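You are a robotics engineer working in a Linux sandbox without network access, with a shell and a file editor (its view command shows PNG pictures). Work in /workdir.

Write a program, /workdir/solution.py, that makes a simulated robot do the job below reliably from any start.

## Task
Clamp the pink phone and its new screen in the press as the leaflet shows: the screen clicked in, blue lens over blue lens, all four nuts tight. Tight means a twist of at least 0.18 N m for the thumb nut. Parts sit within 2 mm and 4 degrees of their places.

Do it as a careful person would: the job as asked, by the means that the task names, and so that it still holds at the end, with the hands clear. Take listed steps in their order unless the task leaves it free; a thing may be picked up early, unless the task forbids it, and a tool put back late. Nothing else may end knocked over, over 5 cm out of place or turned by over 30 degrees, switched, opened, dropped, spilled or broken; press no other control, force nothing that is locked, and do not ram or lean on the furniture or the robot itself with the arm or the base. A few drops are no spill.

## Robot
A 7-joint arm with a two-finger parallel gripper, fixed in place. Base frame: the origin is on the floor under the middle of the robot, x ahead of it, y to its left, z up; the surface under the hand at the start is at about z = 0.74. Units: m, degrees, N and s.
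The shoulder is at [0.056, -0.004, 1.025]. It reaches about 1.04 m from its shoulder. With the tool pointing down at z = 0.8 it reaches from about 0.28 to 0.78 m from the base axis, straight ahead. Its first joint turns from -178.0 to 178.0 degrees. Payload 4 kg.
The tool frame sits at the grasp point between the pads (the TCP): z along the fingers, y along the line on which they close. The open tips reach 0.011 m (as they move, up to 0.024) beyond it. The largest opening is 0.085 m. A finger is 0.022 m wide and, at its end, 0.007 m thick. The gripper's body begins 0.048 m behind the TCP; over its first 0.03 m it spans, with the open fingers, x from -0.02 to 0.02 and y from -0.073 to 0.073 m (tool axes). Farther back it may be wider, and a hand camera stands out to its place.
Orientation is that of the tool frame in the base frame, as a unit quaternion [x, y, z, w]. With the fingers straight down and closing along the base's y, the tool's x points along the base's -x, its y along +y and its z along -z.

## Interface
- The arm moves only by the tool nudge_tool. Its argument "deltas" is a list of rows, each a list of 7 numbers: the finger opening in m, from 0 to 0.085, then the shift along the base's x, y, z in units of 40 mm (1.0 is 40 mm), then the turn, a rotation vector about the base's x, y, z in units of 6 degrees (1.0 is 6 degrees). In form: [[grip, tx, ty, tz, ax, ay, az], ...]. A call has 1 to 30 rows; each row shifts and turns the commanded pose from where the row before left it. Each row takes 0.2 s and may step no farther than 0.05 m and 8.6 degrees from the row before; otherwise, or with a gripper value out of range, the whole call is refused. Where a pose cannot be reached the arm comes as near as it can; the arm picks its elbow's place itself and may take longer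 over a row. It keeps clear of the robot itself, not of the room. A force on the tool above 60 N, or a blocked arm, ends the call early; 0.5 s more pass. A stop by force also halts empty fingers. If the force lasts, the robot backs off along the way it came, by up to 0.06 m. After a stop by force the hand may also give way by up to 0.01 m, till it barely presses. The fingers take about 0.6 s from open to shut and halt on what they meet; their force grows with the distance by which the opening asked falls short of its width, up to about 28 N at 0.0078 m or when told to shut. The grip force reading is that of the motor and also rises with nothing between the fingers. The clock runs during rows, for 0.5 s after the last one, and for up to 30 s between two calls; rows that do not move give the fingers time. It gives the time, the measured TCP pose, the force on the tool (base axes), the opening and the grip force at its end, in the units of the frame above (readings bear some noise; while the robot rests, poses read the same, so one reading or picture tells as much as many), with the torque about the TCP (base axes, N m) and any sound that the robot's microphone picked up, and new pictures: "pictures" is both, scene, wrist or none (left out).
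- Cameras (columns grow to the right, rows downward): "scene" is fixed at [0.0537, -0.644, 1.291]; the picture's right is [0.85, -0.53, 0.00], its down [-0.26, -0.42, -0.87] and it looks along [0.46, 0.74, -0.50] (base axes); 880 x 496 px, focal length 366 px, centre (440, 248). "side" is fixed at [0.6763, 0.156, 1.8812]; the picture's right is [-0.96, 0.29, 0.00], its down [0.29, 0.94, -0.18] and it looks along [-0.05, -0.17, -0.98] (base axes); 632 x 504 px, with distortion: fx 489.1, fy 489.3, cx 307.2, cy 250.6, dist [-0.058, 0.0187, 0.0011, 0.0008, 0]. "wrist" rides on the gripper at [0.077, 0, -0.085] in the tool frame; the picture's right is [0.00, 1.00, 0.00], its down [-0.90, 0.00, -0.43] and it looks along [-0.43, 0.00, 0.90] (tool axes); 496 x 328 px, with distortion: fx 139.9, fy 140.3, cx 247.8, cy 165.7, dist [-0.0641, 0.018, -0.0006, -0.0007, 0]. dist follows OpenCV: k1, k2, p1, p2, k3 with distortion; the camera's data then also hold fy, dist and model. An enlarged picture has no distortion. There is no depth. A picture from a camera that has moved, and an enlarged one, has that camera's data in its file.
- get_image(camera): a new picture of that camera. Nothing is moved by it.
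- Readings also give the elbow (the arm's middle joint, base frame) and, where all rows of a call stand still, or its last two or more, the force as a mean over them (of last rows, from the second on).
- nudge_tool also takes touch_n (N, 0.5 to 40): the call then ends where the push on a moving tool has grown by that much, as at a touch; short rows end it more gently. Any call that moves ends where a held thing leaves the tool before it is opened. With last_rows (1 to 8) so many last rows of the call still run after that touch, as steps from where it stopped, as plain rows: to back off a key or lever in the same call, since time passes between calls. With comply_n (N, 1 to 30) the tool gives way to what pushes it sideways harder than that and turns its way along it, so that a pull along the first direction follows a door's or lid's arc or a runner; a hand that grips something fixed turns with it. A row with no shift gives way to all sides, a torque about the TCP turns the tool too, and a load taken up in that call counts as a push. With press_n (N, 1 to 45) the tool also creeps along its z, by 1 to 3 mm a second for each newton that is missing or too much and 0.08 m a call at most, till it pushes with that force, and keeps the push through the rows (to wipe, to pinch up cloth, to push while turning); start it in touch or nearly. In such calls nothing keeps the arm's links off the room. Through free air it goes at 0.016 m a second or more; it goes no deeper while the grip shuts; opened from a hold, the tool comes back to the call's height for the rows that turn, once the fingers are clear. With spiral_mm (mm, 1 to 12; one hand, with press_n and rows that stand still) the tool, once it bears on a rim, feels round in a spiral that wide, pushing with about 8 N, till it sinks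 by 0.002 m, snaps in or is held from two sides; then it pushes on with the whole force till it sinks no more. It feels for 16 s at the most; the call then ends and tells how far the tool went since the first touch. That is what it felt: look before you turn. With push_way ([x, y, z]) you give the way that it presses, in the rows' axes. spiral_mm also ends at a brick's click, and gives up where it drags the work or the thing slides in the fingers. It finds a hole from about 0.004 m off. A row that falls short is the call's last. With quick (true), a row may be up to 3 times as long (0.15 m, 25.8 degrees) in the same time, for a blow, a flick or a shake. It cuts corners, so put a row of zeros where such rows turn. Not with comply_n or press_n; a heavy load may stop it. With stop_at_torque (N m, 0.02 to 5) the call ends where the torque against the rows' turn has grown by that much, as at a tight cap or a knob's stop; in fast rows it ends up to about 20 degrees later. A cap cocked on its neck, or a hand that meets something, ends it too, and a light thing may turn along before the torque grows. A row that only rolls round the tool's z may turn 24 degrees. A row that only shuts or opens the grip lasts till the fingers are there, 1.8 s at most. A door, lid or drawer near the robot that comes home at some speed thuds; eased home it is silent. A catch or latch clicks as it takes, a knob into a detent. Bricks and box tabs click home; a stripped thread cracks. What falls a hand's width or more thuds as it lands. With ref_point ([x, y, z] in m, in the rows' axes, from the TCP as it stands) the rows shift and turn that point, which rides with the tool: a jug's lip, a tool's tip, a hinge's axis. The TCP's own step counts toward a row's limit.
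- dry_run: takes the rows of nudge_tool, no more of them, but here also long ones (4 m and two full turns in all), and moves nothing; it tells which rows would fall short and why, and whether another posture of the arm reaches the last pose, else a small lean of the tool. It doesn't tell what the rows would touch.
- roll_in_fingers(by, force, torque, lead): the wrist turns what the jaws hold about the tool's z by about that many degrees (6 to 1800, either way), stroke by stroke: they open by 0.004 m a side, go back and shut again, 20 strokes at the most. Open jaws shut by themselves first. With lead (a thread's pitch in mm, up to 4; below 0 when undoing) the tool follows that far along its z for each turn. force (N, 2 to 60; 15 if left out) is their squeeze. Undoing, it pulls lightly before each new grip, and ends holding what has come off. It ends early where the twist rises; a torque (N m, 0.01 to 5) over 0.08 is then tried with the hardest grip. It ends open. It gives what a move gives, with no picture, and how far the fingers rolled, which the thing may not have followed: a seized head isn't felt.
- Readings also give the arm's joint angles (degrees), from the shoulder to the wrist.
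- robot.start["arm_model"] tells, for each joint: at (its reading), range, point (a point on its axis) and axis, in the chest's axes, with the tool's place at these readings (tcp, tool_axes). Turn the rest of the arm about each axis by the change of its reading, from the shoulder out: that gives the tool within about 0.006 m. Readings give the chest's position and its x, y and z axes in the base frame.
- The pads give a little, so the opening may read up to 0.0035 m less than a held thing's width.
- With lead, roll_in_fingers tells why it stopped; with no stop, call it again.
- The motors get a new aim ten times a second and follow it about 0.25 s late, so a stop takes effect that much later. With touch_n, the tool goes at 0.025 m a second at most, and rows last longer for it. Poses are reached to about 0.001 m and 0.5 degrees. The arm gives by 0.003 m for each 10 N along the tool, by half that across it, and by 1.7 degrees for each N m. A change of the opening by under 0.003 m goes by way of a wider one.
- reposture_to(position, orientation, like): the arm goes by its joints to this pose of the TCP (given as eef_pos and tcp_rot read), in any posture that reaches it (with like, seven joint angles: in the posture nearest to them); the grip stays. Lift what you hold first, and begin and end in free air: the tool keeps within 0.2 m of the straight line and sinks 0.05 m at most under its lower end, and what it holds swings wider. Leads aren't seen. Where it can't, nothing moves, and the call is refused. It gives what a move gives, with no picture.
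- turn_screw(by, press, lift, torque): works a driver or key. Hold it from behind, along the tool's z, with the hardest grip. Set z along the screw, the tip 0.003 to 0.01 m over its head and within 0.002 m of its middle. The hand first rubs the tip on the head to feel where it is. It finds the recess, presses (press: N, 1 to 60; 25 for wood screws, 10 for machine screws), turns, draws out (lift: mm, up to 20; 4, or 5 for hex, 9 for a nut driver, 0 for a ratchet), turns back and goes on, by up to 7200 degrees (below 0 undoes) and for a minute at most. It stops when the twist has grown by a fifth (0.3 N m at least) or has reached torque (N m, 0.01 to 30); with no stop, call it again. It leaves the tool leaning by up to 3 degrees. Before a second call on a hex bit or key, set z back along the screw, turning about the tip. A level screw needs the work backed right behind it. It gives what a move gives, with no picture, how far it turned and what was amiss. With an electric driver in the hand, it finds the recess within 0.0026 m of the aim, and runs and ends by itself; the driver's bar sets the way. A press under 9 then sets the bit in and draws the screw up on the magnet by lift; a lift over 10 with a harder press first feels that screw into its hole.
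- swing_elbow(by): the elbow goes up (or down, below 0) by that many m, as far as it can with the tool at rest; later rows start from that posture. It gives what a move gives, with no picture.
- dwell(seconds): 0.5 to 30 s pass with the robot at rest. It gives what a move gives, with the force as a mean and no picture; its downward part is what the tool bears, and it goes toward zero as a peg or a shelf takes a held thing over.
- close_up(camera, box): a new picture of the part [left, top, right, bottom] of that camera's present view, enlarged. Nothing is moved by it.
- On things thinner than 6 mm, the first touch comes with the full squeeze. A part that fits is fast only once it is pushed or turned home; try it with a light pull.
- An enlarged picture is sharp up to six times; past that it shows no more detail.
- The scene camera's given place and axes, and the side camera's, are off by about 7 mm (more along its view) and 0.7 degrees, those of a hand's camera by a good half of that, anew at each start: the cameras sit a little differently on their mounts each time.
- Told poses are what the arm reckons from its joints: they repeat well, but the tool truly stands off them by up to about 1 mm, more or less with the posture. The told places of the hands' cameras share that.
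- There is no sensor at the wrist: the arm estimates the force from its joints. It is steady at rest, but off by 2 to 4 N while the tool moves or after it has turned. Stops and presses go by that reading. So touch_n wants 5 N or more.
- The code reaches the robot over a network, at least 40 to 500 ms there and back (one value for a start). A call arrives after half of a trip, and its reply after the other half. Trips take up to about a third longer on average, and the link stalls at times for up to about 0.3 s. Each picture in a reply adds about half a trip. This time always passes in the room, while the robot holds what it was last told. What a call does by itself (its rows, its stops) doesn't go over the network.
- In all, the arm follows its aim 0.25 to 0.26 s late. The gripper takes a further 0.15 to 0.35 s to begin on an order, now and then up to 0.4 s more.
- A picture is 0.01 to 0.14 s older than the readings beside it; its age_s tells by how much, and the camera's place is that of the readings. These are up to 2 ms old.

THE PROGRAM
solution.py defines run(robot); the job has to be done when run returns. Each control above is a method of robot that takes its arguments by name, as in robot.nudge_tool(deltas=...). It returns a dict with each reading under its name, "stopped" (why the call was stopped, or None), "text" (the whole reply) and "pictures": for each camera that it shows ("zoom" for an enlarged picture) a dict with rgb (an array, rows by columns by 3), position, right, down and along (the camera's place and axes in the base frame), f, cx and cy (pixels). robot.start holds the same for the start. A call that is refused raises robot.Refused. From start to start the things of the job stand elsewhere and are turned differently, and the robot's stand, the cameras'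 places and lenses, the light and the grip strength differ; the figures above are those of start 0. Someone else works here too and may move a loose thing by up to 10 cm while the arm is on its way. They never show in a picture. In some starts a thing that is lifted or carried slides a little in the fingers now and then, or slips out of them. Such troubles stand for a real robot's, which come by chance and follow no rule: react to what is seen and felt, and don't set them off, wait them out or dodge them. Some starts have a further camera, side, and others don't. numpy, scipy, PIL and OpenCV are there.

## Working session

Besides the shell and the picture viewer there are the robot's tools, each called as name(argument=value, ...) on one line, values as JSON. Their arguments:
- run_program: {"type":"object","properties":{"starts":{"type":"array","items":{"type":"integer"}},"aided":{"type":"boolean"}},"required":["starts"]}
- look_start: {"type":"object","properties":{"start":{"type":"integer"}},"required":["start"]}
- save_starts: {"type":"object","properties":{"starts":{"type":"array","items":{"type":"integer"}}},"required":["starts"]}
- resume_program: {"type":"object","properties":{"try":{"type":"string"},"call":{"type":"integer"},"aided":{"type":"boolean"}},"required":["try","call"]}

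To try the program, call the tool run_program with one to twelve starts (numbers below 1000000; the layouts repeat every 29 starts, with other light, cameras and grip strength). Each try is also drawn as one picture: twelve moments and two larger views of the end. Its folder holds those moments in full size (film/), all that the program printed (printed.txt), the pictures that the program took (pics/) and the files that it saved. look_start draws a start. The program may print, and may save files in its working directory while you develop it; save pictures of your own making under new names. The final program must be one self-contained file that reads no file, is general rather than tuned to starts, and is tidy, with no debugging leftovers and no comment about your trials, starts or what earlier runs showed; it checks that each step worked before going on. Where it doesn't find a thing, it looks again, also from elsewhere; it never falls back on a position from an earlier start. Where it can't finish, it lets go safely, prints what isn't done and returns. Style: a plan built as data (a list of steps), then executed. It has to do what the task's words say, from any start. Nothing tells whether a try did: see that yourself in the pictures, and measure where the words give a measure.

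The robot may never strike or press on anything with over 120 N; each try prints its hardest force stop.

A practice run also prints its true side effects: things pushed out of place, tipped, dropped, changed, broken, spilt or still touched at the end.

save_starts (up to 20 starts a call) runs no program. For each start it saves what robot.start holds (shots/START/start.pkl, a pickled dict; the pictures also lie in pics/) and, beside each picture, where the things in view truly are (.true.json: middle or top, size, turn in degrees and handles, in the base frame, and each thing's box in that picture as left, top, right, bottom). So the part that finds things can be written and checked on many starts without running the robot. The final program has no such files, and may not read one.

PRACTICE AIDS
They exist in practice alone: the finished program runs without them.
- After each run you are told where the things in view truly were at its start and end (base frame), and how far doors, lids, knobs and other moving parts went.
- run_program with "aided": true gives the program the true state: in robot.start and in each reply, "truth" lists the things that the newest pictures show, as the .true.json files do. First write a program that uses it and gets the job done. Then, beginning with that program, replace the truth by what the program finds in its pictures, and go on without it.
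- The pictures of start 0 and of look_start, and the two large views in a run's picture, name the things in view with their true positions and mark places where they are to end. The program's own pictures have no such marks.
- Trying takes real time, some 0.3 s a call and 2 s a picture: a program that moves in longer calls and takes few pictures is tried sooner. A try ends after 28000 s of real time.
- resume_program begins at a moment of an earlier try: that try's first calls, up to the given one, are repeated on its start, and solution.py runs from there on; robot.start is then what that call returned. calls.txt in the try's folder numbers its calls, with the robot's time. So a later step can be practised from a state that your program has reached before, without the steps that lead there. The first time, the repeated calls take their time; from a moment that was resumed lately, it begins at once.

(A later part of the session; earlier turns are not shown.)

View /tmp/a.png

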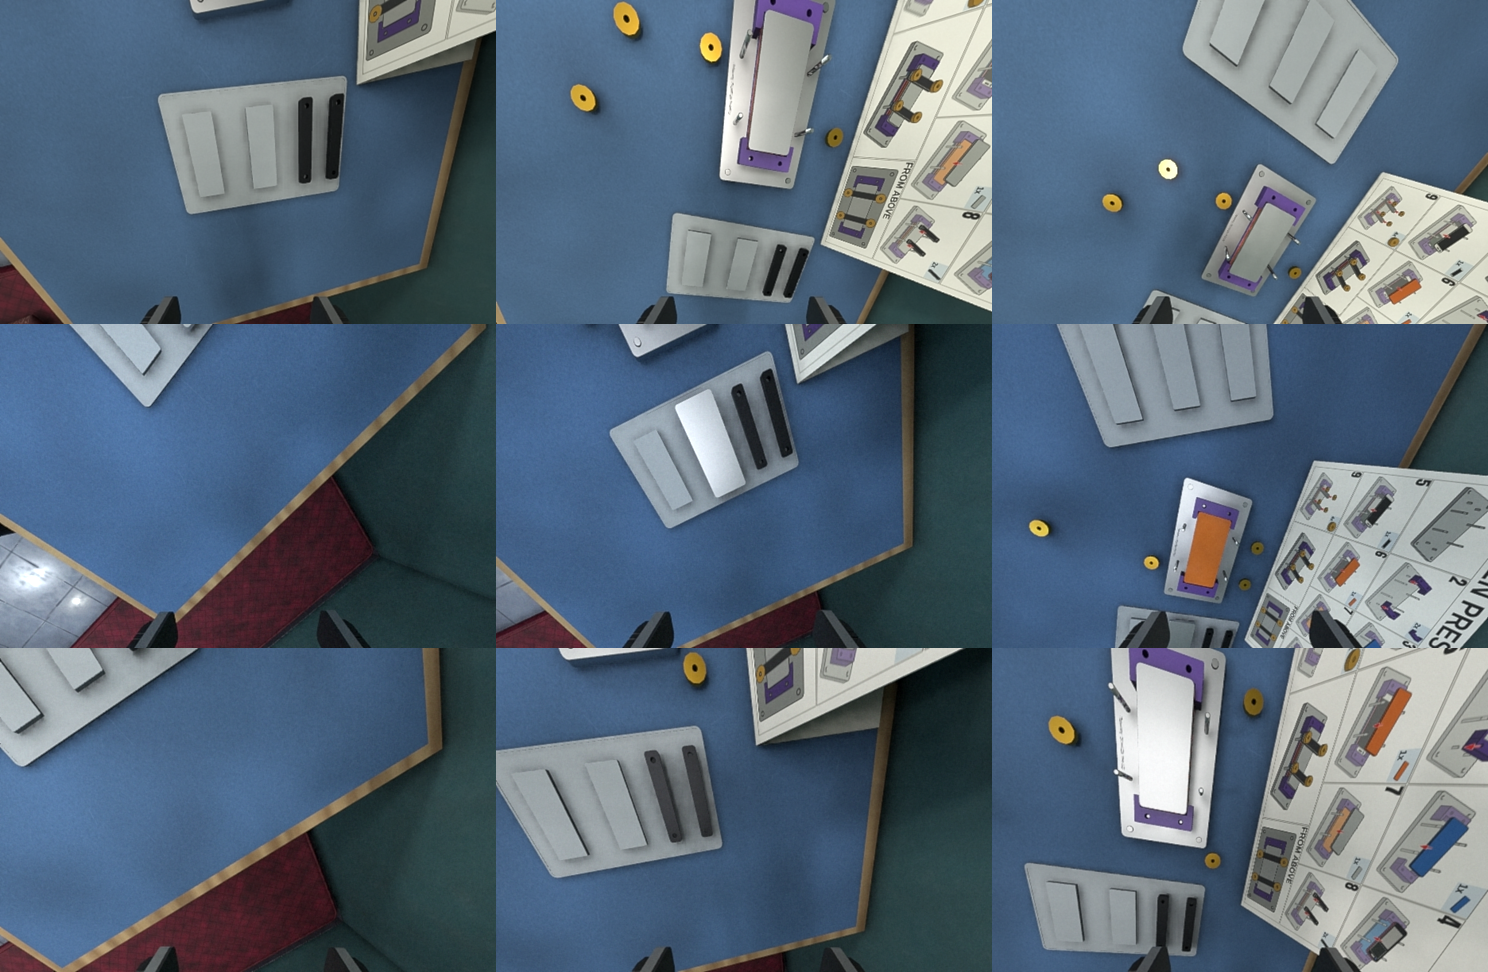

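```bash
cd /workdir; ls; ls dev dev/src; wc -l dev/src/*.py; cat dev/src/00_head.py dev/src/10_geom.py dev/src/20_arm.py
```

```text
dev
pics
runs
shots
solution.py
start0
dev:
__pycache__
build.sh
cal0.npy
cal0.py
cal1.npy
cal1.py
dev_solution.py
edit.py
harness.py
lib0.py
main.py
mont.py
prof.py
show.py
src
src_v1
t_case.py
t_col.py
t_find.py
t_reach.py
t_stock.py
truth.py
vis0.py

dev/src:
00_head.py
10_geom.py
20_arm.py
30_cam.py
40_kinds.py
50_fit.py
60_bench.py
65_grip.py
70_work.py
75_build.py
80_plan.py
   15 dev/src/00_head.py
   65 dev/src/10_geom.py
  157 dev/src/20_arm.py
   80 dev/src/30_cam.py
  152 dev/src/40_kinds.py
  288 dev/src/50_fit.py
  147 dev/src/60_bench.py
   44 dev/src/65_grip.py
  238 dev/src/70_work.py
  180 dev/src/75_build.py
   50 dev/src/80_plan.py
 1416 total
"""Clamp a phone and its new screen in the screen press, in the order of the leaflet.

The hand camera surveys the table and is calibrated on the press. Each part is then measured by its
edges before it is gripped, again in the fingers together with the press, and once more after it has
been let go. Lengths are in m, angles in degrees; poses are 4 x 4 matrices.
"""
from dataclasses import dataclass
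from itertools import cycle, product

import cv2
import numpy as np
from scipy.ndimage import gaussian_filter1d, maximum_filter1d
from scipy.optimize import least_squares
from scipy.spatial.transform import Rotation


# ---------------------------------------------------------------- poses

UP = np.array([0.0, 0.0, 1.0])


class Trouble(Exception):
    """A step did not work out."""


def turn(vector):
    return Rotation.from_rotvec(vector, degrees=True).as_matrix()


def turn_of(matrix):
    return Rotation.from_matrix(matrix[:3, :3]).as_rotvec(degrees=True)


def pose(position=(0, 0, 0), rotation=np.eye(3)):
    result = np.eye(4)
    result[:3, :3], result[:3, 3] = rotation, position
    return result


def level(x=0.0, y=0.0, z=0.0, yaw=0.0):
    return pose((x, y, z), turn(UP * yaw))


def shifted(frame, by):
    return pose(frame[:3, 3] + by, frame[:3, :3])


def inverse(frame):
    return pose(-frame[:3, :3].T @ frame[:3, 3], frame[:3, :3].T)


def carry(frame, points):
    return np.asarray(points) @ frame[:3, :3].T + frame[:3, 3]


def yaw_of(frame):
    return np.degrees(np.arctan2(frame[1, 0], frame[0, 0]))


def tilt_of(frame):
    return np.degrees(np.arccos(min(1.0, abs(frame[2, 2]))))


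def wrap(angle, period=360.0):
    return (angle + period / 2) % period - period / 2


def gap(frame, other):
    """Shift and rotation vector, in base axes, that take one pose to the other."""
    return other[:3, 3] - frame[:3, 3], turn_of(other[:3, :3] @ frame[:3, :3].T)


def between(frame, other, share):
    shift, rotation = gap(frame, other)
    return pose(frame[:3, 3] + share * shift, turn(share * rotation) @ frame[:3, :3])


def ramp(value, low, high):
    return np.clip((value - low) / (high - low), 0.0, 1.0)


# ---------------------------------------------------------------- the arm

FINGERS_DOWN = pose(rotation=np.diag([1.0, -1.0, -1.0]))    # with the camera on the +x side
WIDEST = 0.085
ROLL_LIMIT = 150.0      # keeps the last joint off its end


def tip_reach(opening):
    """How far the finger tips stand beyond the TCP; they swing on links as they close."""
    link = 0.05715
    return 0.0241 - link + np.sqrt(link ** 2 - (opening / 2 - 0.0055) ** 2)


def hand_boxes(opening):
    """The hand as boxes (lowest corner, highest corner) in the tool frame, the fingers' first."""
    tip, inner = tip_reach(opening), opening / 2
    boxes = []
    for half, near, far, back, front in ((0.011, inner, inner + 0.008, tip - 0.02, tip),
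                                         (0.012, inner, inner + 0.015, tip - 0.045, tip - 0.02),
                                         (0.020, inner / 2, inner + 0.032, -0.08, tip - 0.042)):
        boxes += [((-half, near, back), (half, far, front)), ((-half, -far, back), (half, -near, front))]
    boxes += [((-0.020, -0.066, -0.10), (0.020, 0.066, -0.048)),     # palm and knuckles
              ((-0.045, -0.047, -0.31), (0.045, 0.047, -0.065)),     # wrist
              ((0.030, -0.047, -0.18), (0.100, 0.047, -0.065))]      # camera
    return np.array(boxes)


class Arm:
    """Moves the tool by rows and keeps track of the commanded pose."""

    def __init__(self, robot):
        self.robot = robot
        self.reading = robot.start
        self.aim = self.pose
        self.grip = WIDEST
        self.heard = ""
        model = robot.start["arm_model"]
        joints = np.array(model["point"]) @ np.array(robot.start["chest axes"]) + robot.start["chest position"]
        self.shoulder = np.array([*joints[0][:2], joints[1][2]])
        self.hand_length = np.linalg.norm(np.subtract(model["tcp"], model["point"][5]))
        self.reach = np.linalg.norm(joints[3] - joints[1]) + np.linalg.norm(joints[5] - joints[3]) - 0.018

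    @property
    def pose(self):
        return pose(self.reading["eef_pos"], Rotation.from_quat(self.reading["tcp_rot"]).as_matrix())

    @property
    def opening(self):
        return self.reading["grip_width"]

    def wrist(self, tool):
        return tool[:3, 3] - self.hand_length * tool[:3, 2]

    def bearing(self, point):
        return np.degrees(np.arctan2(point[1] - self.shoulder[1], point[0] - self.shoulder[0]))

    def split(self, tool):
        """The tool's lean from straight down (a rotation vector) and its heading from the arm's bearing."""
        axis = np.cross(-UP, tool[:3, 2])
        sine = np.linalg.norm(axis)
        lean = axis / max(sine, 1e-9) * np.degrees(np.arctan2(sine, -tool[2, 2]))
        return lean, wrap(yaw_of(turn(-lean) @ tool[:3, :3]) - self.bearing(self.wrist(tool)))

    def can_reach(self, tool):
        span = self.wrist(tool) - self.shoulder
        return (np.linalg.norm(span) < self.reach and np.linalg.norm(span[:2]) > 0.25
                and abs(self.split(tool)[1]) < ROLL_LIMIT)

    def command(self, name, **arguments):
        """Any call after which the commanded pose is to be taken as the measured one."""
        self.reading = getattr(self.robot, name)(**arguments)
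        self.aim = self.pose
        return self.reading

    def follow(self, poses, **options):
        """Go through the poses, one row each. Returns why the arm stopped short, or None."""
        for first in range(0, len(poses), 30):
            path = [self.aim, *poses[first:first + 30]]
            rows = [[self.grip, *(shift / 0.04).tolist(), *(rotation / 6).tolist()]
                    for shift, rotation in map(gap, path, path[1:])]
            self.reading = self.robot.nudge_tool(deltas=rows, **options)
            self.aim, stopped = path[-1], self.reading["stopped"]
            self.heard += str(self.reading.get("heard", ""))
            if stopped and "on the row's line" in stopped:
                self.aim = min((between(start, end, share) for start, end in zip(path, path[1:])
                                for share in np.linspace(0, 1, 11)),
                               key=lambda frame: np.linalg.norm(gap(frame, self.pose)[0]))
                return stopped
            if stopped or any(key.startswith("out of reach") for key in self.reading):
                self.aim = self.pose
                return stopped or "out of reach"
        return None

    def line(self, target, step=0.02, **options):
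        shift, rotation = gap(self.aim, target)
        count = max(1, int(np.ceil(max(np.linalg.norm(shift) / step, np.linalg.norm(rotation) / 5))))
        return self.follow([between(self.aim, target, (row + 1) / count) for row in range(count)], **options)

    def rest(self, rows=2, **options):
        return self.follow([self.aim] * rows, **options)

    def lift(self, by, step=0.01):
        return self.line(shifted(self.aim, UP * by), step)

    def lower(self, height, step=0.001, touch_n=6):
        """Go straight down to that height or till the tool bears, going on after a graze; True if it bears."""
        for _ in range(8):
            before = self.pose[2, 3]
            if not self.line(shifted(self.aim, UP * (height - self.aim[2, 3])), step, touch_n=touch_n):
                return False
            if before - self.pose[2, 3] < 0.0006:
                break
        return True

    def trim(self):
        """In free air, take up half of the difference between the measured and the commanded pose."""
        self.aim = between(self.aim, self.pose, 0.5)

    def settle(self, target, radius, within=0.0004):
        """Come so near the target that no point within the radius is off by more; the joints stick a little."""
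        stopped = self.line(target, 0.005, touch_n=10)
        for attempt in range(12):
            shift, rotation = gap(self.pose, target)
            off = max(np.linalg.norm(shift[:2]) + radius * abs(np.radians(rotation[2])), abs(shift[2]) * 0.7)
            if stopped or off < within * (1 + attempt / 10):
                break
            self.trim()
            stopped = self.line(target)
        return stopped

        self.grip = float(np.clip(opening, 0.0, WIDEST))
        self.rest(3)

    def sweep_path(self, stations, step=0.04):
        """Poses through the stations with the wrist on straight lines, the hand rolling the way its joint allows."""
        poses, roll = [], self.reading["joint angles"][6]
        for start, target in zip(stations, stations[1:]):
            (lean0, heading0), (lean1, heading1) = self.split(start), self.split(target)
            heading0 = roll + wrap(heading0 - roll)
            roll = heading0 + wrap(heading1 - heading0) if np.allclose(start[:3, :3], target[:3, :3]) else heading1
            wrist0, wrist1 = self.wrist(start), self.wrist(target)
            yaw0, yaw1 = heading0 + self.bearing(wrist0), roll + self.bearing(wrist1)
            tipping = np.linalg.norm(lean1 - lean0)
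            size = max(np.linalg.norm(wrist1 - wrist0) + self.hand_length * np.radians(tipping),
                       (abs(yaw1 - yaw0) + tipping) * 0.005)
            count = max(1, int(np.ceil(size / step)))
            for part in (np.arange(count) + 0.5) / count:
                rotation = turn(lean0 + part * (lean1 - lean0)) @ turn(UP * (yaw0 + part * (yaw1 - yaw0)))
                rotation = rotation @ FINGERS_DOWN[:3, :3]
                poses.append(pose(wrist0 + part * (wrist1 - wrist0) + self.hand_length * rotation[:, 2], rotation))
            poses.append(target)
        return poses

    def sweep(self, target):
        return self.follow(self.sweep_path([self.aim, target]))
```

```bash
cd /workdir; cat dev/src/30_cam.py dev/src/40_kinds.py dev/src/50_fit.py
```

```text
# ---------------------------------------------------------------- the hand camera

def camera_pose(picture):
    axes = np.array([picture["right"], picture["down"], picture["along"]]).T
    return pose(picture["position"], Rotation.from_matrix(axes).as_matrix())


class Camera:
    """The hand camera; `error` is how it truly sits against its told place."""

    def __init__(self, robot, arm):
        self.robot, self.arm = robot, arm
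        self.lens = robot.start["pictures"]["wrist"]
        self.mount = inverse(arm.pose) @ camera_pose(self.lens)
        self.error = np.eye(4)

    def shoot(self, box):
        height, width = self.lens["rgb"].shape[:2]
        box = np.clip(np.round(box), 0, (width, height, width, height))
        picture = self.robot.close_up(camera="wrist", box=[int(edge) for edge in box])["pictures"]["zoom"]
        return View(picture, self, self.arm.opening)

    def look_at(self, points, margin=0.01):
        """An enlarged picture that holds the points."""
        local = carry(inverse(self.arm.pose @ self.mount @ self.error), points)
        depth = np.maximum(local[:, 2:], 0.03)
        pixels = local[:, :2] / depth * self.lens["f"] + (self.lens["cx"], self.lens["cy"])
        border = margin / depth * self.lens["f"]
        size = np.array(self.lens["rgb"].shape[1::-1])
        low, high = np.clip((pixels - border).min(0), 0, size), np.clip((pixels + border).max(0), 0, size)
        half = size / 2 * max(((high - low) / size).max(), 1 / 6)
        middle = np.clip((low + high) / 2, half, size - half)
        return self.shoot((*(middle - half), *(middle + half)))

    def look_wide(self):
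        """Most of the view beyond the finger tips."""
        height, width = self.lens["rgb"].shape[:2]
        return self.shoot((0.17 * width, 0, 0.83 * width, 0.62 * height))

    def tool_for(self, position, rotation):
        """The pose of the tool, so turned, that puts the camera at this position."""
        return pose(position - rotation @ self.mount[:3, 3], rotation)


class View:
    """One picture with the place it was taken from."""

    def __init__(self, picture, camera, opening):
        self.rgb = np.ascontiguousarray(picture["rgb"][..., :3], np.float32)
        self.told, self.camera, self.opening = camera_pose(picture), camera, opening
        self.tool = self.told @ inverse(camera.mount)
        self.focal, self.centre = picture["f"], np.array([picture["cx"], picture["cy"]]) - 0.5

    @property
    def eye(self):
        return (self.told @ self.camera.error)[:3, 3]

    def project(self, points):
        local = carry(inverse(self.told @ self.camera.error), points)
        return local[..., :2] / np.maximum(local[..., 2:], 1e-3) * self.focal + self.centre

    def sample(self, pixels):
        """Colours at a two-dimensional array of pixels; NaN outside the picture."""
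        pixels = np.clip(pixels, -10, 5000).astype(np.float32)
        return cv2.remap(self.rgb, pixels, None, cv2.INTER_LINEAR, borderValue=(np.nan,) * 3)

    def hidden_by(self, frame, boxes, points):
        """Which points lie behind or in any of the boxes, which are given in that frame."""
        eye, points = carry(inverse(frame), self.eye), carry(inverse(frame), points)
        hidden = np.zeros(points.shape[:-1], bool)
        for low, high in boxes:
            first, second = (low - eye) / (points - eye + 1e-12), (high - eye) / (points - eye + 1e-12)
            enter, leave = np.minimum(first, second).max(-1), np.maximum(first, second).min(-1)
            hidden |= (enter < leave) & (enter < 1) & (leave > 0)
        return hidden

    def behind_hand(self, points):
        return self.hidden_by(self.tool, hand_boxes(self.opening)[:7], points)


# ---------------------------------------------------------------- what the things look like

def hues(rgb):
    """How much redder and how much bluer than green, as logarithms, and the brightness."""
    logs = np.log(rgb + 6.0)
    return logs[..., 0] - logs[..., 1], logs[..., 2] - logs[..., 1], rgb.mean(-1)


def purple(red, blue, _):
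    return ramp(red, -0.05, 0.12) * ramp(blue, 0.18, 0.35)


def pink(red, blue, _):
    return ramp(red, 0.08, 0.25) * ramp(blue, -0.2, -0.05) * ramp(red - blue, -0.1, 0.05)


def orange(red, blue, _):
    return ramp(red, 0.1, 0.25) * ramp(-blue, 0.2, 0.45)


def brass(red, blue, light):
    glare = 0.8 * ramp(light, 225, 245)
    return np.maximum(ramp(-blue, 0.1, 0.35) * ramp(red, -0.2, -0.05) * ramp(-red, -0.5, -0.38), glare)


def azure(red, blue, light):
    return ramp(blue - red, 0.64, 0.84) * ramp(light, 25, 45)


def grey(red, blue, light):
    return ramp(-np.hypot(red, blue), -0.4, -0.22) * ramp(light, 35, 60)


def white(red, blue, light):
    return grey(red, blue, light) * ramp(light, 50, 110)


def black(red, blue, light):
    return ramp(-light, -85, -45) * ramp(red - blue, -0.7, -0.4)


def charcoal(red, blue, light):
    return ramp(-light, -110, -75) * ramp(-np.hypot(red, blue), -0.38, -0.25)


def rectangle(length, width, corner=0.0, at=(0.0, 0.0)):
    """Anticlockwise, with the corners cut off."""
    x, y = length / 2, width / 2
    half = [(x, corner - y), (x, y - corner), (x - corner, y), (corner - x, y)]
    return np.array(half + [(-u, -v) for u, v in half]) + at


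def circle(radius, at=(0.0, 0.0), sides=16):
    angles = (np.arange(sides) + 0.5) * 2 * np.pi / sides
    return radius * np.c_[np.cos(angles), np.sin(angles)] + at


def edge_points(polygon, spacing, skip_corners):
    """Points on a polygon's sides, with the direction of each side."""
    points, ways = [], []
    for start, end in zip(polygon, np.roll(polygon, -1, 0)):
        length = np.linalg.norm(end - start)
        if length < 1e-6 or (skip_corners and np.abs(end - start).min() > 1e-6):
            continue
        count = max(1, round(length / spacing))
        points += [start + (end - start) * (index + 0.5) / count for index in range(count)]
        ways += [(end - start) / length] * count
    return np.pad(points, ((0, 0), (0, 1))), np.pad(ways, ((0, 0), (0, 1)))


def points_inside(polygon, spacing):
    low, high = polygon.min(0), polygon.max(0)
    grid = np.mgrid[low[0] + spacing / 2:high[0]:spacing, low[1] + spacing / 2:high[1]:spacing].reshape(2, -1).T
    contour = (polygon * 1000).astype(np.float32)
    keep = [cv2.pointPolygonTest(contour, tuple(point * 1000), False) > 0 for point in grid]
    return np.pad(grid[keep], ((0, 0), (0, 1)))


@dataclass(eq=False)
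class Kind:
    """A flat-topped thing. Its frame lies in its top face, with x along its length."""
    name: str
    outline: np.ndarray
    thickness: float
    colour: object                  # of the top face along its edges
    period: float = 180.0           # the turn after which its outline repeats
    cutouts: tuple = ()             # holes and dark fields in the top face
    marks: tuple = ()               # (polygon, depth) of what shows in a recess
    patch: tuple = None             # (polygon, colour) by which it is told, if not the whole face
    plain: bool = False             # told by having nothing on its face
    lens: bool = False              # whether it has a blue lens at its +x end
    grips: tuple = ()               # (heading of the hand on it, width between the fingers)
    hang: float = 0.0               # how far it is to hang below the finger tips
    slope: float = 0.0              # of a face that leans back
    blocks: tuple = ()              # (lowest, highest) corners of the areas that make it up, if not one
    rests: float = 0.0              # how high above the table it is laid out

    def __post_init__(self):
        self.radius = np.linalg.norm(self.outline, axis=1).max()
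        spacing = self.radius / 28
        rim, ways = edge_points(self.outline, spacing, skip_corners=self.period >= 180)
        pieces = [(rim, ways, "top")]
        if self.thickness:
            pieces.append((rim[::2] - UP * self.thickness, ways[::2], "foot"))
        pieces += [(*edge_points(cutout[::-1], spacing * 1.5, False), "cutout") for cutout in self.cutouts]
        for polygon, depth in self.marks:
            points, ways = edge_points(polygon, spacing, True)
            pieces.append((points - UP * depth, ways, "mark"))
        lean = turn((self.slope, 0, 0)).T
        self.points = np.vstack([points for points, _, _ in pieces]) @ lean
        self.ways = np.vstack([ways for _, ways, _ in pieces]) @ lean
        self.walls = np.cross(self.ways, UP @ lean)
        self.role = np.concatenate([[role] * len(points) for points, _, role in pieces])
        self.patch = self.patch or (self.outline, self.colour)
        self.patch_points = points_inside(self.patch[0], self.radius / 10) @ lean
        self.solid = np.vstack([self.points, points_inside(self.outline, 0.01) @ lean])
        self.boxes = np.array([((*low, -self.thickness), (*high, 0.0))
                               for low, high in self.blocks or [(self.outline.min(0), self.outline.max(0))]])


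SLAB = rectangle(0.136, 0.059, 0.009)
ACROSS = (0.0, 180.0)
SPACER = 0.011
PIN_X, PIN_Y, PIN_HEIGHT = 0.0786, 0.022, 0.014
STUD_X, STUD_Y, STUD_HEIGHT = 0.036, 0.047, 0.052
THREAD_PITCH = 0.001

PRESS = Kind("press", rectangle(0.226, 0.124, 0.007), 0.014, grey)
LEAFLET = Kind("leaflet", rectangle(0.42, 0.322, 0.005, at=(0.0, 0.161)), 0.0, white, 360.0, slope=55.0)
STOP = Kind("end stop",
            np.array([(-0.0381, -0.01), (0.0381, -0.01), (0.0381, 0.024), (0.0315, 0.024), (0.0301, 0.022),
                      (0.0301, 0.01), (-0.0301, 0.01), (-0.0301, 0.022), (-0.0315, 0.024), (-0.0381, 0.024)]),
            0.024, purple, 360.0, cutouts=(circle(0.0033, (-PIN_Y, 0)), circle(0.0033, (PIN_Y, 0))),
            grips=((0.0, 0.020), (180.0, 0.020), (90.0, 0.0762), (-90.0, 0.0762)), hang=0.006,
            blocks=(((-0.0381, -0.01), (0.0381, 0.01)), ((-0.0381, 0.01), (-0.0301, 0.024)),
                    ((0.0301, 0.01), (0.0381, 0.024))))
BED = Kind("silicone bed", SLAB, 0.006, azure, grips=tuple((way, 0.059) for way in ACROSS), hang=0.001, rests=SPACER)
PHONE = Kind("phone", SLAB, 0.008, pink, lens=True, patch=(rectangle(0.044, 0.046, at=(0.033, 0)), charcoal),
             marks=((rectangle(0.1324, 0.0557, 0.009), 0.001), (rectangle(0.062, 0.046, at=(-0.022, 0)), 0.001)),
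             grips=BED.grips, hang=0.0015, rests=SPACER)
DISPLAY = rectangle(0.1084, 0.0510)
SCREEN = Kind("screen", rectangle(0.1334, 0.0563, 0.008), 0.0025, white, cutouts=(DISPLAY,), lens=True,
              patch=(DISPLAY, black), grips=tuple((way, 0.056) for way in ACROSS), hang=-0.0017, rests=SPACER)
PAD = Kind("pressing pad", SLAB, 0.007, orange, grips=BED.grips, hang=0.0015, rests=SPACER)
PLATE = Kind("pressure plate", SLAB, 0.008, grey, plain=True, grips=BED.grips, hang=0.0015, rests=SPACER)
BAR = Kind("cross bar", rectangle(0.1136, 0.0177, 0.003), 0.010, black,
           cutouts=(circle(0.0035, (-STUD_Y, 0)), circle(0.0035, (STUD_Y, 0))),
           grips=tuple((way, 0.018) for way in ACROSS), hang=0.002, rests=SPACER)
NUT = Kind("thumb nut", circle(0.013, sides=12), 0.014, brass, 30.0, cutouts=(circle(0.0033),),
           grips=tuple((way, 0.0251) for way in range(0, 360, 30)), hang=0.003)


# ---------------------------------------------------------------- finding and measuring things

AREA = (0.1, 1.05, -0.7, 0.85)      # x and y limits of what is searched


@dataclass(eq=False)
class Sighting:
    kind: Kind
    pose: np.ndarray
    fit: float = 0.0        # the share of its edges that the picture has, along or across it, whichever is less
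    looks: float = 0.0      # how well its colours agree
    outline: float = 0.0    # the share of all its edges that the picture has

    @property
    def quality(self):
        return self.fit * self.looks

    def stray(self, target):
        """How far, seen from above, any point of it lies from where it would be at the target."""
        angle = wrap(yaw_of(self.pose) - yaw_of(target), 360.0 if self.kind.lens else self.kind.period)
        sweep = 0.0 if self.kind is NUT else self.kind.radius * abs(np.radians(angle))
        return np.linalg.norm(self.pose[:2, 3] - target[:2, 3]) + sweep


def nudged(frame, change):
    """The frame after a shift and a turn along its own axes."""
    return frame @ pose(change[:3], turn(change[3:]))


class Edges:
    """Where a picture has edges across the edges that a thing would show at a given pose."""
    STEP = 0.5

    def __init__(self, view, kind, frame, spans, screen=None):
        eye = carry(inverse(frame), view.eye)
        facing = ((eye - kind.points) * kind.walls).sum(1) > 0
        world = carry(frame, kind.points)
        pixels = view.project(world)
        along = view.project(carry(frame, kind.points + 1e-4 * kind.ways)) - pixels
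        along /= np.linalg.norm(along, axis=1, keepdims=True) + 1e-12
        outward = np.c_[-along[:, 1], along[:, 0]]
        drop = np.where(kind.role == "foot", 1.0, -1.0)[:, None] * UP * kind.thickness
        wall = np.abs(((view.project(carry(frame, kind.points + drop)) - pixels) * outward).sum(1))
        keep = np.where(kind.role == "foot", facing, (kind.role != "top") | ~facing | (wall > 3))
        keep &= ~view.behind_hand(world) & (pixels > 3).all(1) & (pixels < np.array(view.rgb.shape[1::-1]) - 4).all(1)
        if screen:
            keep &= ~screen(view, world)
        self.view, self.points, self.ways = view, kind.points[keep], kind.ways[keep]
        self.telling = np.where(kind.role == "top", ~facing | (kind.thickness == 0), kind.role != "foot")[keep]
        self.tinted = self.telling & (kind.role[keep] != "mark")
        self.pixels, self.outward, along = pixels[keep], outward[keep], along[keep]
        sizes = np.array([1e-4] * 3 + [0.05] * 3)
        self.slopes = np.stack([((view.project(carry(nudged(frame, change), self.points)) - self.pixels)
                                 * self.outward).sum(1) for change in np.diag(sizes)], 1) / sizes
        if keep.any():
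            self.reach = min(np.abs(self.slopes * spans).sum(1).max() + 4, 90)
            self.scan(kind, along)

    def scan(self, kind, along):
        self.offsets = np.arange(-np.ceil(self.reach) - 3, np.ceil(self.reach) + 3.1, self.STEP)
        line = self.pixels[:, None] + self.offsets[:, None] * self.outward[:, None]
        colours = np.mean([self.view.sample(line + side * along[:, None]) for side in (-1.2, 0, 1.2)], 0)
        change = gaussian_filter1d(colours, 1.3, axis=1, order=1) / self.STEP
        light = gaussian_filter1d(colours.mean(2), 4, axis=1)
        self.contrast = np.nan_to_num(np.linalg.norm(change, axis=2))
        relative = np.nan_to_num(self.contrast / (light + 40))
        peaks = (self.contrast == maximum_filter1d(self.contrast, 5, axis=1)) & (relative > 0.012)
        self.strength = peaks * relative / (relative + 0.04)
        tint = np.nan_to_num(kind.colour(*hues(colours)))
        inner, outer = np.roll(tint, 3, 1), np.roll(tint, -3, 1)
        middle = len(self.offsets) // 2
        self.within, self.without = tint[:, middle - 6:middle + 1].max(1), tint[:, middle + 3:middle + 10].min(1)
        self.merit = self.strength * (0.4 + 0.3 * inner + 0.3 * np.clip(inner - outer, 0, 1))

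    def votes(self, changes, slack):
        """For each change of the pose, the merit of the edges that come within the slack (pixels)."""
        near = self.merit.copy()
        for shift in 2 ** np.arange(int(np.log2(slack / self.STEP)) + 1):
            padded = np.pad(near, ((0, 0), (shift, shift)))
            near = np.maximum(near, np.maximum(padded[:, 2 * shift:], padded[:, :-2 * shift])
                              - 0.6 * shift * self.STEP / slack)
        index = np.rint((changes @ self.slopes.T - self.offsets[0]) / self.STEP).astype(int)
        return near[np.arange(len(near)), np.clip(index, 0, near.shape[1] - 1)].sum(1)

    def nearest(self, slack):
        """Offset (pixels) and strength of the best edge near each point."""
        close = np.clip(1 - (self.offsets / slack) ** 2, 0, 1)
        rows, best = np.arange(len(self.merit)), np.clip((self.merit * close).argmax(1), 1, len(close) - 2)
        before, peak, after = (self.contrast[rows, best + side] for side in (-1, 0, 1))
        fine = np.clip(0.5 * (before - after) / np.minimum(before - 2 * peak + after, -1e-6), -1, 1)
        return self.offsets[best] + fine * self.STEP, self.strength[rows, best] * (close[best] > 0)


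def edges_in(views, kind, frame, spans=np.zeros(6), screen=None):
    found = [Edges(view, kind, frame, spans, screen) for view in views]
    return [edges for edges in found if len(edges.points)]


def best_change(found, spans):
    """The change of pose within the spans that gathers most edges, by narrowing down random trials."""
    random = np.random.default_rng(0)
    pixels = max(edges.reach for edges in found)
    kept, count = np.zeros((1, 6)), 2000 if spans[3:5].max() < 2 else 6000
    for width in (1.0, 0.3, 0.15, 0.08, 0.04, 0.02):
        trials = kept[random.integers(len(kept), size=count)] + random.uniform(-1, 1, (count, 6)) * spans * width
        trials = np.vstack([kept, np.clip(trials, -spans, spans)])
        votes = sum(edges.votes(trials, max(1.5, pixels * min(width, 0.5) / 3)) for edges in found)
        kept = trials[np.argsort(-votes)[:max(20, int(300 * width))]]
    return kept[0]


def measure(views, kind, guess, spans, leeway, screen=None):
    """Fit a thing to its edges.

    The spans tell how far to search, and the leeway how far the result may stray from the guess on
    the evidence of a few edges; both are shifts along and turns about the thing's own axes.
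    `screen(view, points)` tells which points other things hide.
    """
    frame, spans, leeway = guess, np.array(spans, float), np.array(leeway, float)
    for share in (1.0, 0.25):
        found = edges_in(views, kind, frame, spans * share, screen)
        if not found:
            return Sighting(kind, guess)
        frame = nudged(frame, best_change(found, spans * share))
    for slack in (3.5, 2.5, 2.0):
        found = edges_in(views, kind, frame, screen=screen)
        if not found:
            return Sighting(kind, guess)
        offsets, strength = (np.concatenate(values) for values in zip(*(edges.nearest(slack) for edges in found)))
        slopes = np.vstack([edges.slopes for edges in found])
        weight = strength * np.concatenate([np.where(edges.telling, 1.0, 0.3) for edges in found])
        strayed = inverse(guess) @ frame
        strayed, change = np.r_[strayed[:3, 3], turn_of(strayed)], np.zeros(6)
        for scale in (slack / 2, slack / 4, slack / 6):
            robust = weight / (1 + ((slopes @ change - offsets) / scale) ** 2)
            change = np.linalg.solve(slopes.T * robust @ slopes + np.diag(leeway ** -2),
                                     slopes.T * robust @ offsets - strayed / leeway ** 2)
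        frame = nudged(frame, change)
    met = ramp(strength, 0.15, 0.45) * ramp(-np.abs(slopes @ change - offsets), -1.6, -0.8)
    telling = np.concatenate([edges.telling for edges in found])
    ways = np.abs(np.vstack([edges.ways for edges in found]))
    sides = [ways[:, 0] * telling, np.hypot(ways[:, 1], ways[:, 2]) * telling]
    fit = min((met * side).sum() / max(side.sum(), 10) for side in sides)
    frame = lens_ahead(views, kind, frame, screen)
    outline = (met * telling).sum() / max(telling.sum(), 10)
    return Sighting(kind, frame, fit, looks_of(views, kind, frame, found, screen), outline)


def colours_at(views, points, screen):
    """The colours of the points in each view, NaN where they are not seen."""
    colours = np.array([view.sample(view.project(points)[None])[0] for view in views])
    for row, view in zip(colours, views):
        row[view.behind_hand(points) | (screen(view, points) if screen else False)] = np.nan
    return colours


def mean_seen(values):
    values = values[np.isfinite(values)]
    return float(values.mean()) if values.size else 0.0


def lens_ahead(views, kind, frame, screen):
    """The frame, turned end for end if the lens and the speaker show at the other end, which should be blank."""
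    if not kind.lens:
        return frame
    row = np.mgrid[0.0605:1:1, -0.02:0.02:27j, 0:1].reshape(3, -1).T
    ends = [frame, frame @ level(yaw=180)]
    logs = [np.log(colours_at(views, carry(end, row), screen) + 20) for end in ends]
    busy = [mean_seen(np.abs(values[:, 3:] - values[:, :-3])) for values in logs]
    return ends[int(busy[0] > 0 and busy[1] > busy[0] + 0.04)]


def looks_of(views, kind, frame, found, screen):
    """How well the colours on a thing's face and on both sides of its edges agree with its kind."""
    points = carry(frame, kind.patch_points)
    colours = colours_at(views, points, screen)
    looks = ramp(mean_seen(kind.patch[1](*hues(colours))), 0.3, 0.8)
    looks *= ramp(mean_seen(np.concatenate([edges.within[edges.tinted] for edges in found])), 0.15, 0.6)
    if kind.colour not in (grey, white):
        looks *= ramp(-mean_seen(np.concatenate([edges.without[edges.tinted] for edges in found])), -0.9, -0.5)
    if kind.plain:
        beside = colours_at(views, points + 0.005 * (frame[:3, 0] + frame[:3, 1]), screen)
        steps = np.abs(np.log((colours.mean(2) + 10) / (beside.mean(2) + 10)))[:, kind.patch_points[:, :2].max(1) < 0.02]
        looks *= ramp(-mean_seen(ramp(steps, 0.15, 0.3)), -0.15, -0.05)
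    return float(looks)


def top_view(view, height, area, cell):
    """The picture redrawn on a level plane: rows run along x and columns along y; NaN where unseen."""
    grid = np.mgrid[area[0]:area[1]:cell, area[2]:area[3]:cell].transpose(1, 2, 0)
    points = np.dstack([grid, np.full(grid.shape[:2], height)])
    colours = view.sample(view.project(points))
    seen = np.isfinite(colours[..., 0])
    colours[seen] = np.where(view.behind_hand(points[seen])[:, None], np.nan, colours[seen])
    return colours, points


def likely_poses(view, kind, height, count):
    """Poses at that height where the outline and the colour of a kind match the picture best, with their scores."""
    cell, span = max(0.0022, kind.radius / 20), 1.45 * (view.eye[2] - height)
    x, y = view.eye[:2]
    area = max(AREA[0], x - span), min(AREA[1], x + span), max(AREA[2], y - span), min(AREA[3], y + span)
    colours, points = top_view(view, height, area, cell)
    seen = np.isfinite(colours[..., 0])
    colours = np.nan_to_num(colours)
    tint = (kind.patch[1](*hues(colours)) * seen).astype(np.float32)
    size = int(kind.radius / cell) + 2
    if tint.sum() < 10:
        return []
    if kind.lens:
        tint -= 0.1 * seen
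    smooth = cv2.GaussianBlur(colours, (0, 0), 0.6)
    down, right = np.gradient(smooth, axis=(0, 1))
    energy = (down ** 2 + right ** 2).sum(2) + (0.05 * (smooth.mean(2) + 40)) ** 2
    grain = np.dstack([(down ** 2 - right ** 2).sum(2), 2 * (down * right).sum(2)]) / energy[..., None]
    grain *= cv2.erode(seen.astype(np.uint8), np.ones((5, 5)))[..., None]
    left, top, width, rows = cv2.boundingRect((tint > 0.3).astype(np.uint8))
    window = np.s_[max(top - size, 0):top + rows + size, max(left - size, 0):left + width + size]
    layers = np.dstack([cv2.GaussianBlur(grain, (0, 0), 0.8), tint])[window].astype(np.float32)
    layers, points = np.pad(layers, ((size, size), (size, size), (0, 0))), points[window]
    yaws = np.arange(0, 360 if kind.lens else kind.period, max(4.0, np.degrees(2.2 * cell / kind.radius)))
    scores = np.array([cv2.matchTemplate(layers, template(kind, yaw, cell, size), cv2.TM_CCORR) for yaw in yaws])
    best, matches = scores.max(0), []
    while len(matches) < count and best.max() > 0.4:
        row, column = np.unravel_index(best.argmax(), best.shape)
        matches.append((best.max(), level(*points[row, column], yaws[scores[:, row, column].argmax()])))
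        cv2.circle(best, (int(column), int(row)), int(0.02 / cell), 0.0, -1)
    return matches


def template(kind, yaw, cell, size):
    rotation = turn(UP * yaw)[:2, :2]
    result = np.zeros((2 * size + 1, 2 * size + 1, 3), np.float32)
    top = kind.role == "top"
    rows, columns = np.rint(kind.points[top, :2] @ rotation.T / cell + size).astype(int).T
    walls = kind.walls[top, :2] @ rotation.T
    np.add.at(result, (rows, columns, 0), (walls[:, 0] ** 2 - walls[:, 1] ** 2) / top.sum())
    np.add.at(result, (rows, columns, 1), 2 * walls[:, 0] * walls[:, 1] / top.sum())
    mask = np.zeros(result.shape[:2], np.uint8)
    corners = (kind.patch[0] @ rotation.T / cell + size)[:, ::-1]
    cv2.fillPoly(mask, [np.rint(corners * 16).astype(np.int32)], 1, shift=4)
    result[..., 2] = 0.5 * mask / mask.sum()
    return result


def find(views, kind, heights, count, doubt, lean, screen=None):
    """Sightings of a kind with its top within `doubt` of one of the heights and leaning by `lean` at most."""
    matches = [(*match, view.eye) for view in views for match in likely_poses(view, kind, np.mean(heights), count + 2)]
    guesses = []
    for _, guess, eye in sorted(matches, key=lambda match: -match[0]):
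        if all(Sighting(kind, guess).stray(other) > 0.012 for other, _ in guesses):
            guesses.append((guess, guess[:3, 3] - eye))
    spans = (0.007 + doubt, 0.007 + doubt, doubt, lean, lean, min(15.0, np.degrees(0.007 / kind.radius)))
    leeway = (0.02, 0.02, doubt / 2, 0.05 + lean, 0.05 + lean, 20.0)
    return [measure(views, kind, shifted(guess, ray * (height - guess[2, 3]) / ray[2]), spans, leeway, screen)
            for guess, ray in guesses[:2 * count + 3] for height in heights]


def calibrate(camera, views, press):
    """Find how the camera sits on its mount, and the press, from pictures of the press."""
    def apply(values):
        camera.error = nudged(np.eye(4), values[:6])
        return press @ level(*values[6:])

    def misses(values):
        frame = apply(values)
        rows = [((edges.view.project(carry(frame, edges.points)) - edges.pixels) * edges.outward).sum(1) - offsets
                for edges, offsets, _ in matches]
        weights = [weight for _, _, weight in matches]
        return np.r_[np.concatenate(rows) * np.concatenate(weights), values / leeway]

    leeway = np.array([0.01] * 3 + [1.0] * 3 + [0.02, 0.02, 1e-5, 5.0])
    matches = []
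    for view in views:
        seen = measure([view], PRESS, press, (0.015, 0.015, 0.012, 1.0, 1.0, 3.0), (0.02, 0.02, 0.02, 2.0, 2.0, 5.0))
        if seen.fit > 0.6:
            edges = Edges(view, PRESS, seen.pose, np.zeros(6))
            offsets, strength = edges.nearest(2.0)
            matches.append((edges, offsets, strength * edges.telling))
    if len(matches) < len(views) - 1:
        raise Trouble("the press is not clearly seen")
    result = least_squares(misses, np.zeros(10), x_scale=[1e-3] * 3 + [0.1] * 3 + [1e-3] * 3 + [0.1],
                           loss="soft_l1", f_scale=0.5)
    if np.median(np.abs(result.fun)) > 0.8:
        raise Trouble("the pictures of the press do not agree")
    return apply(result.x)
```

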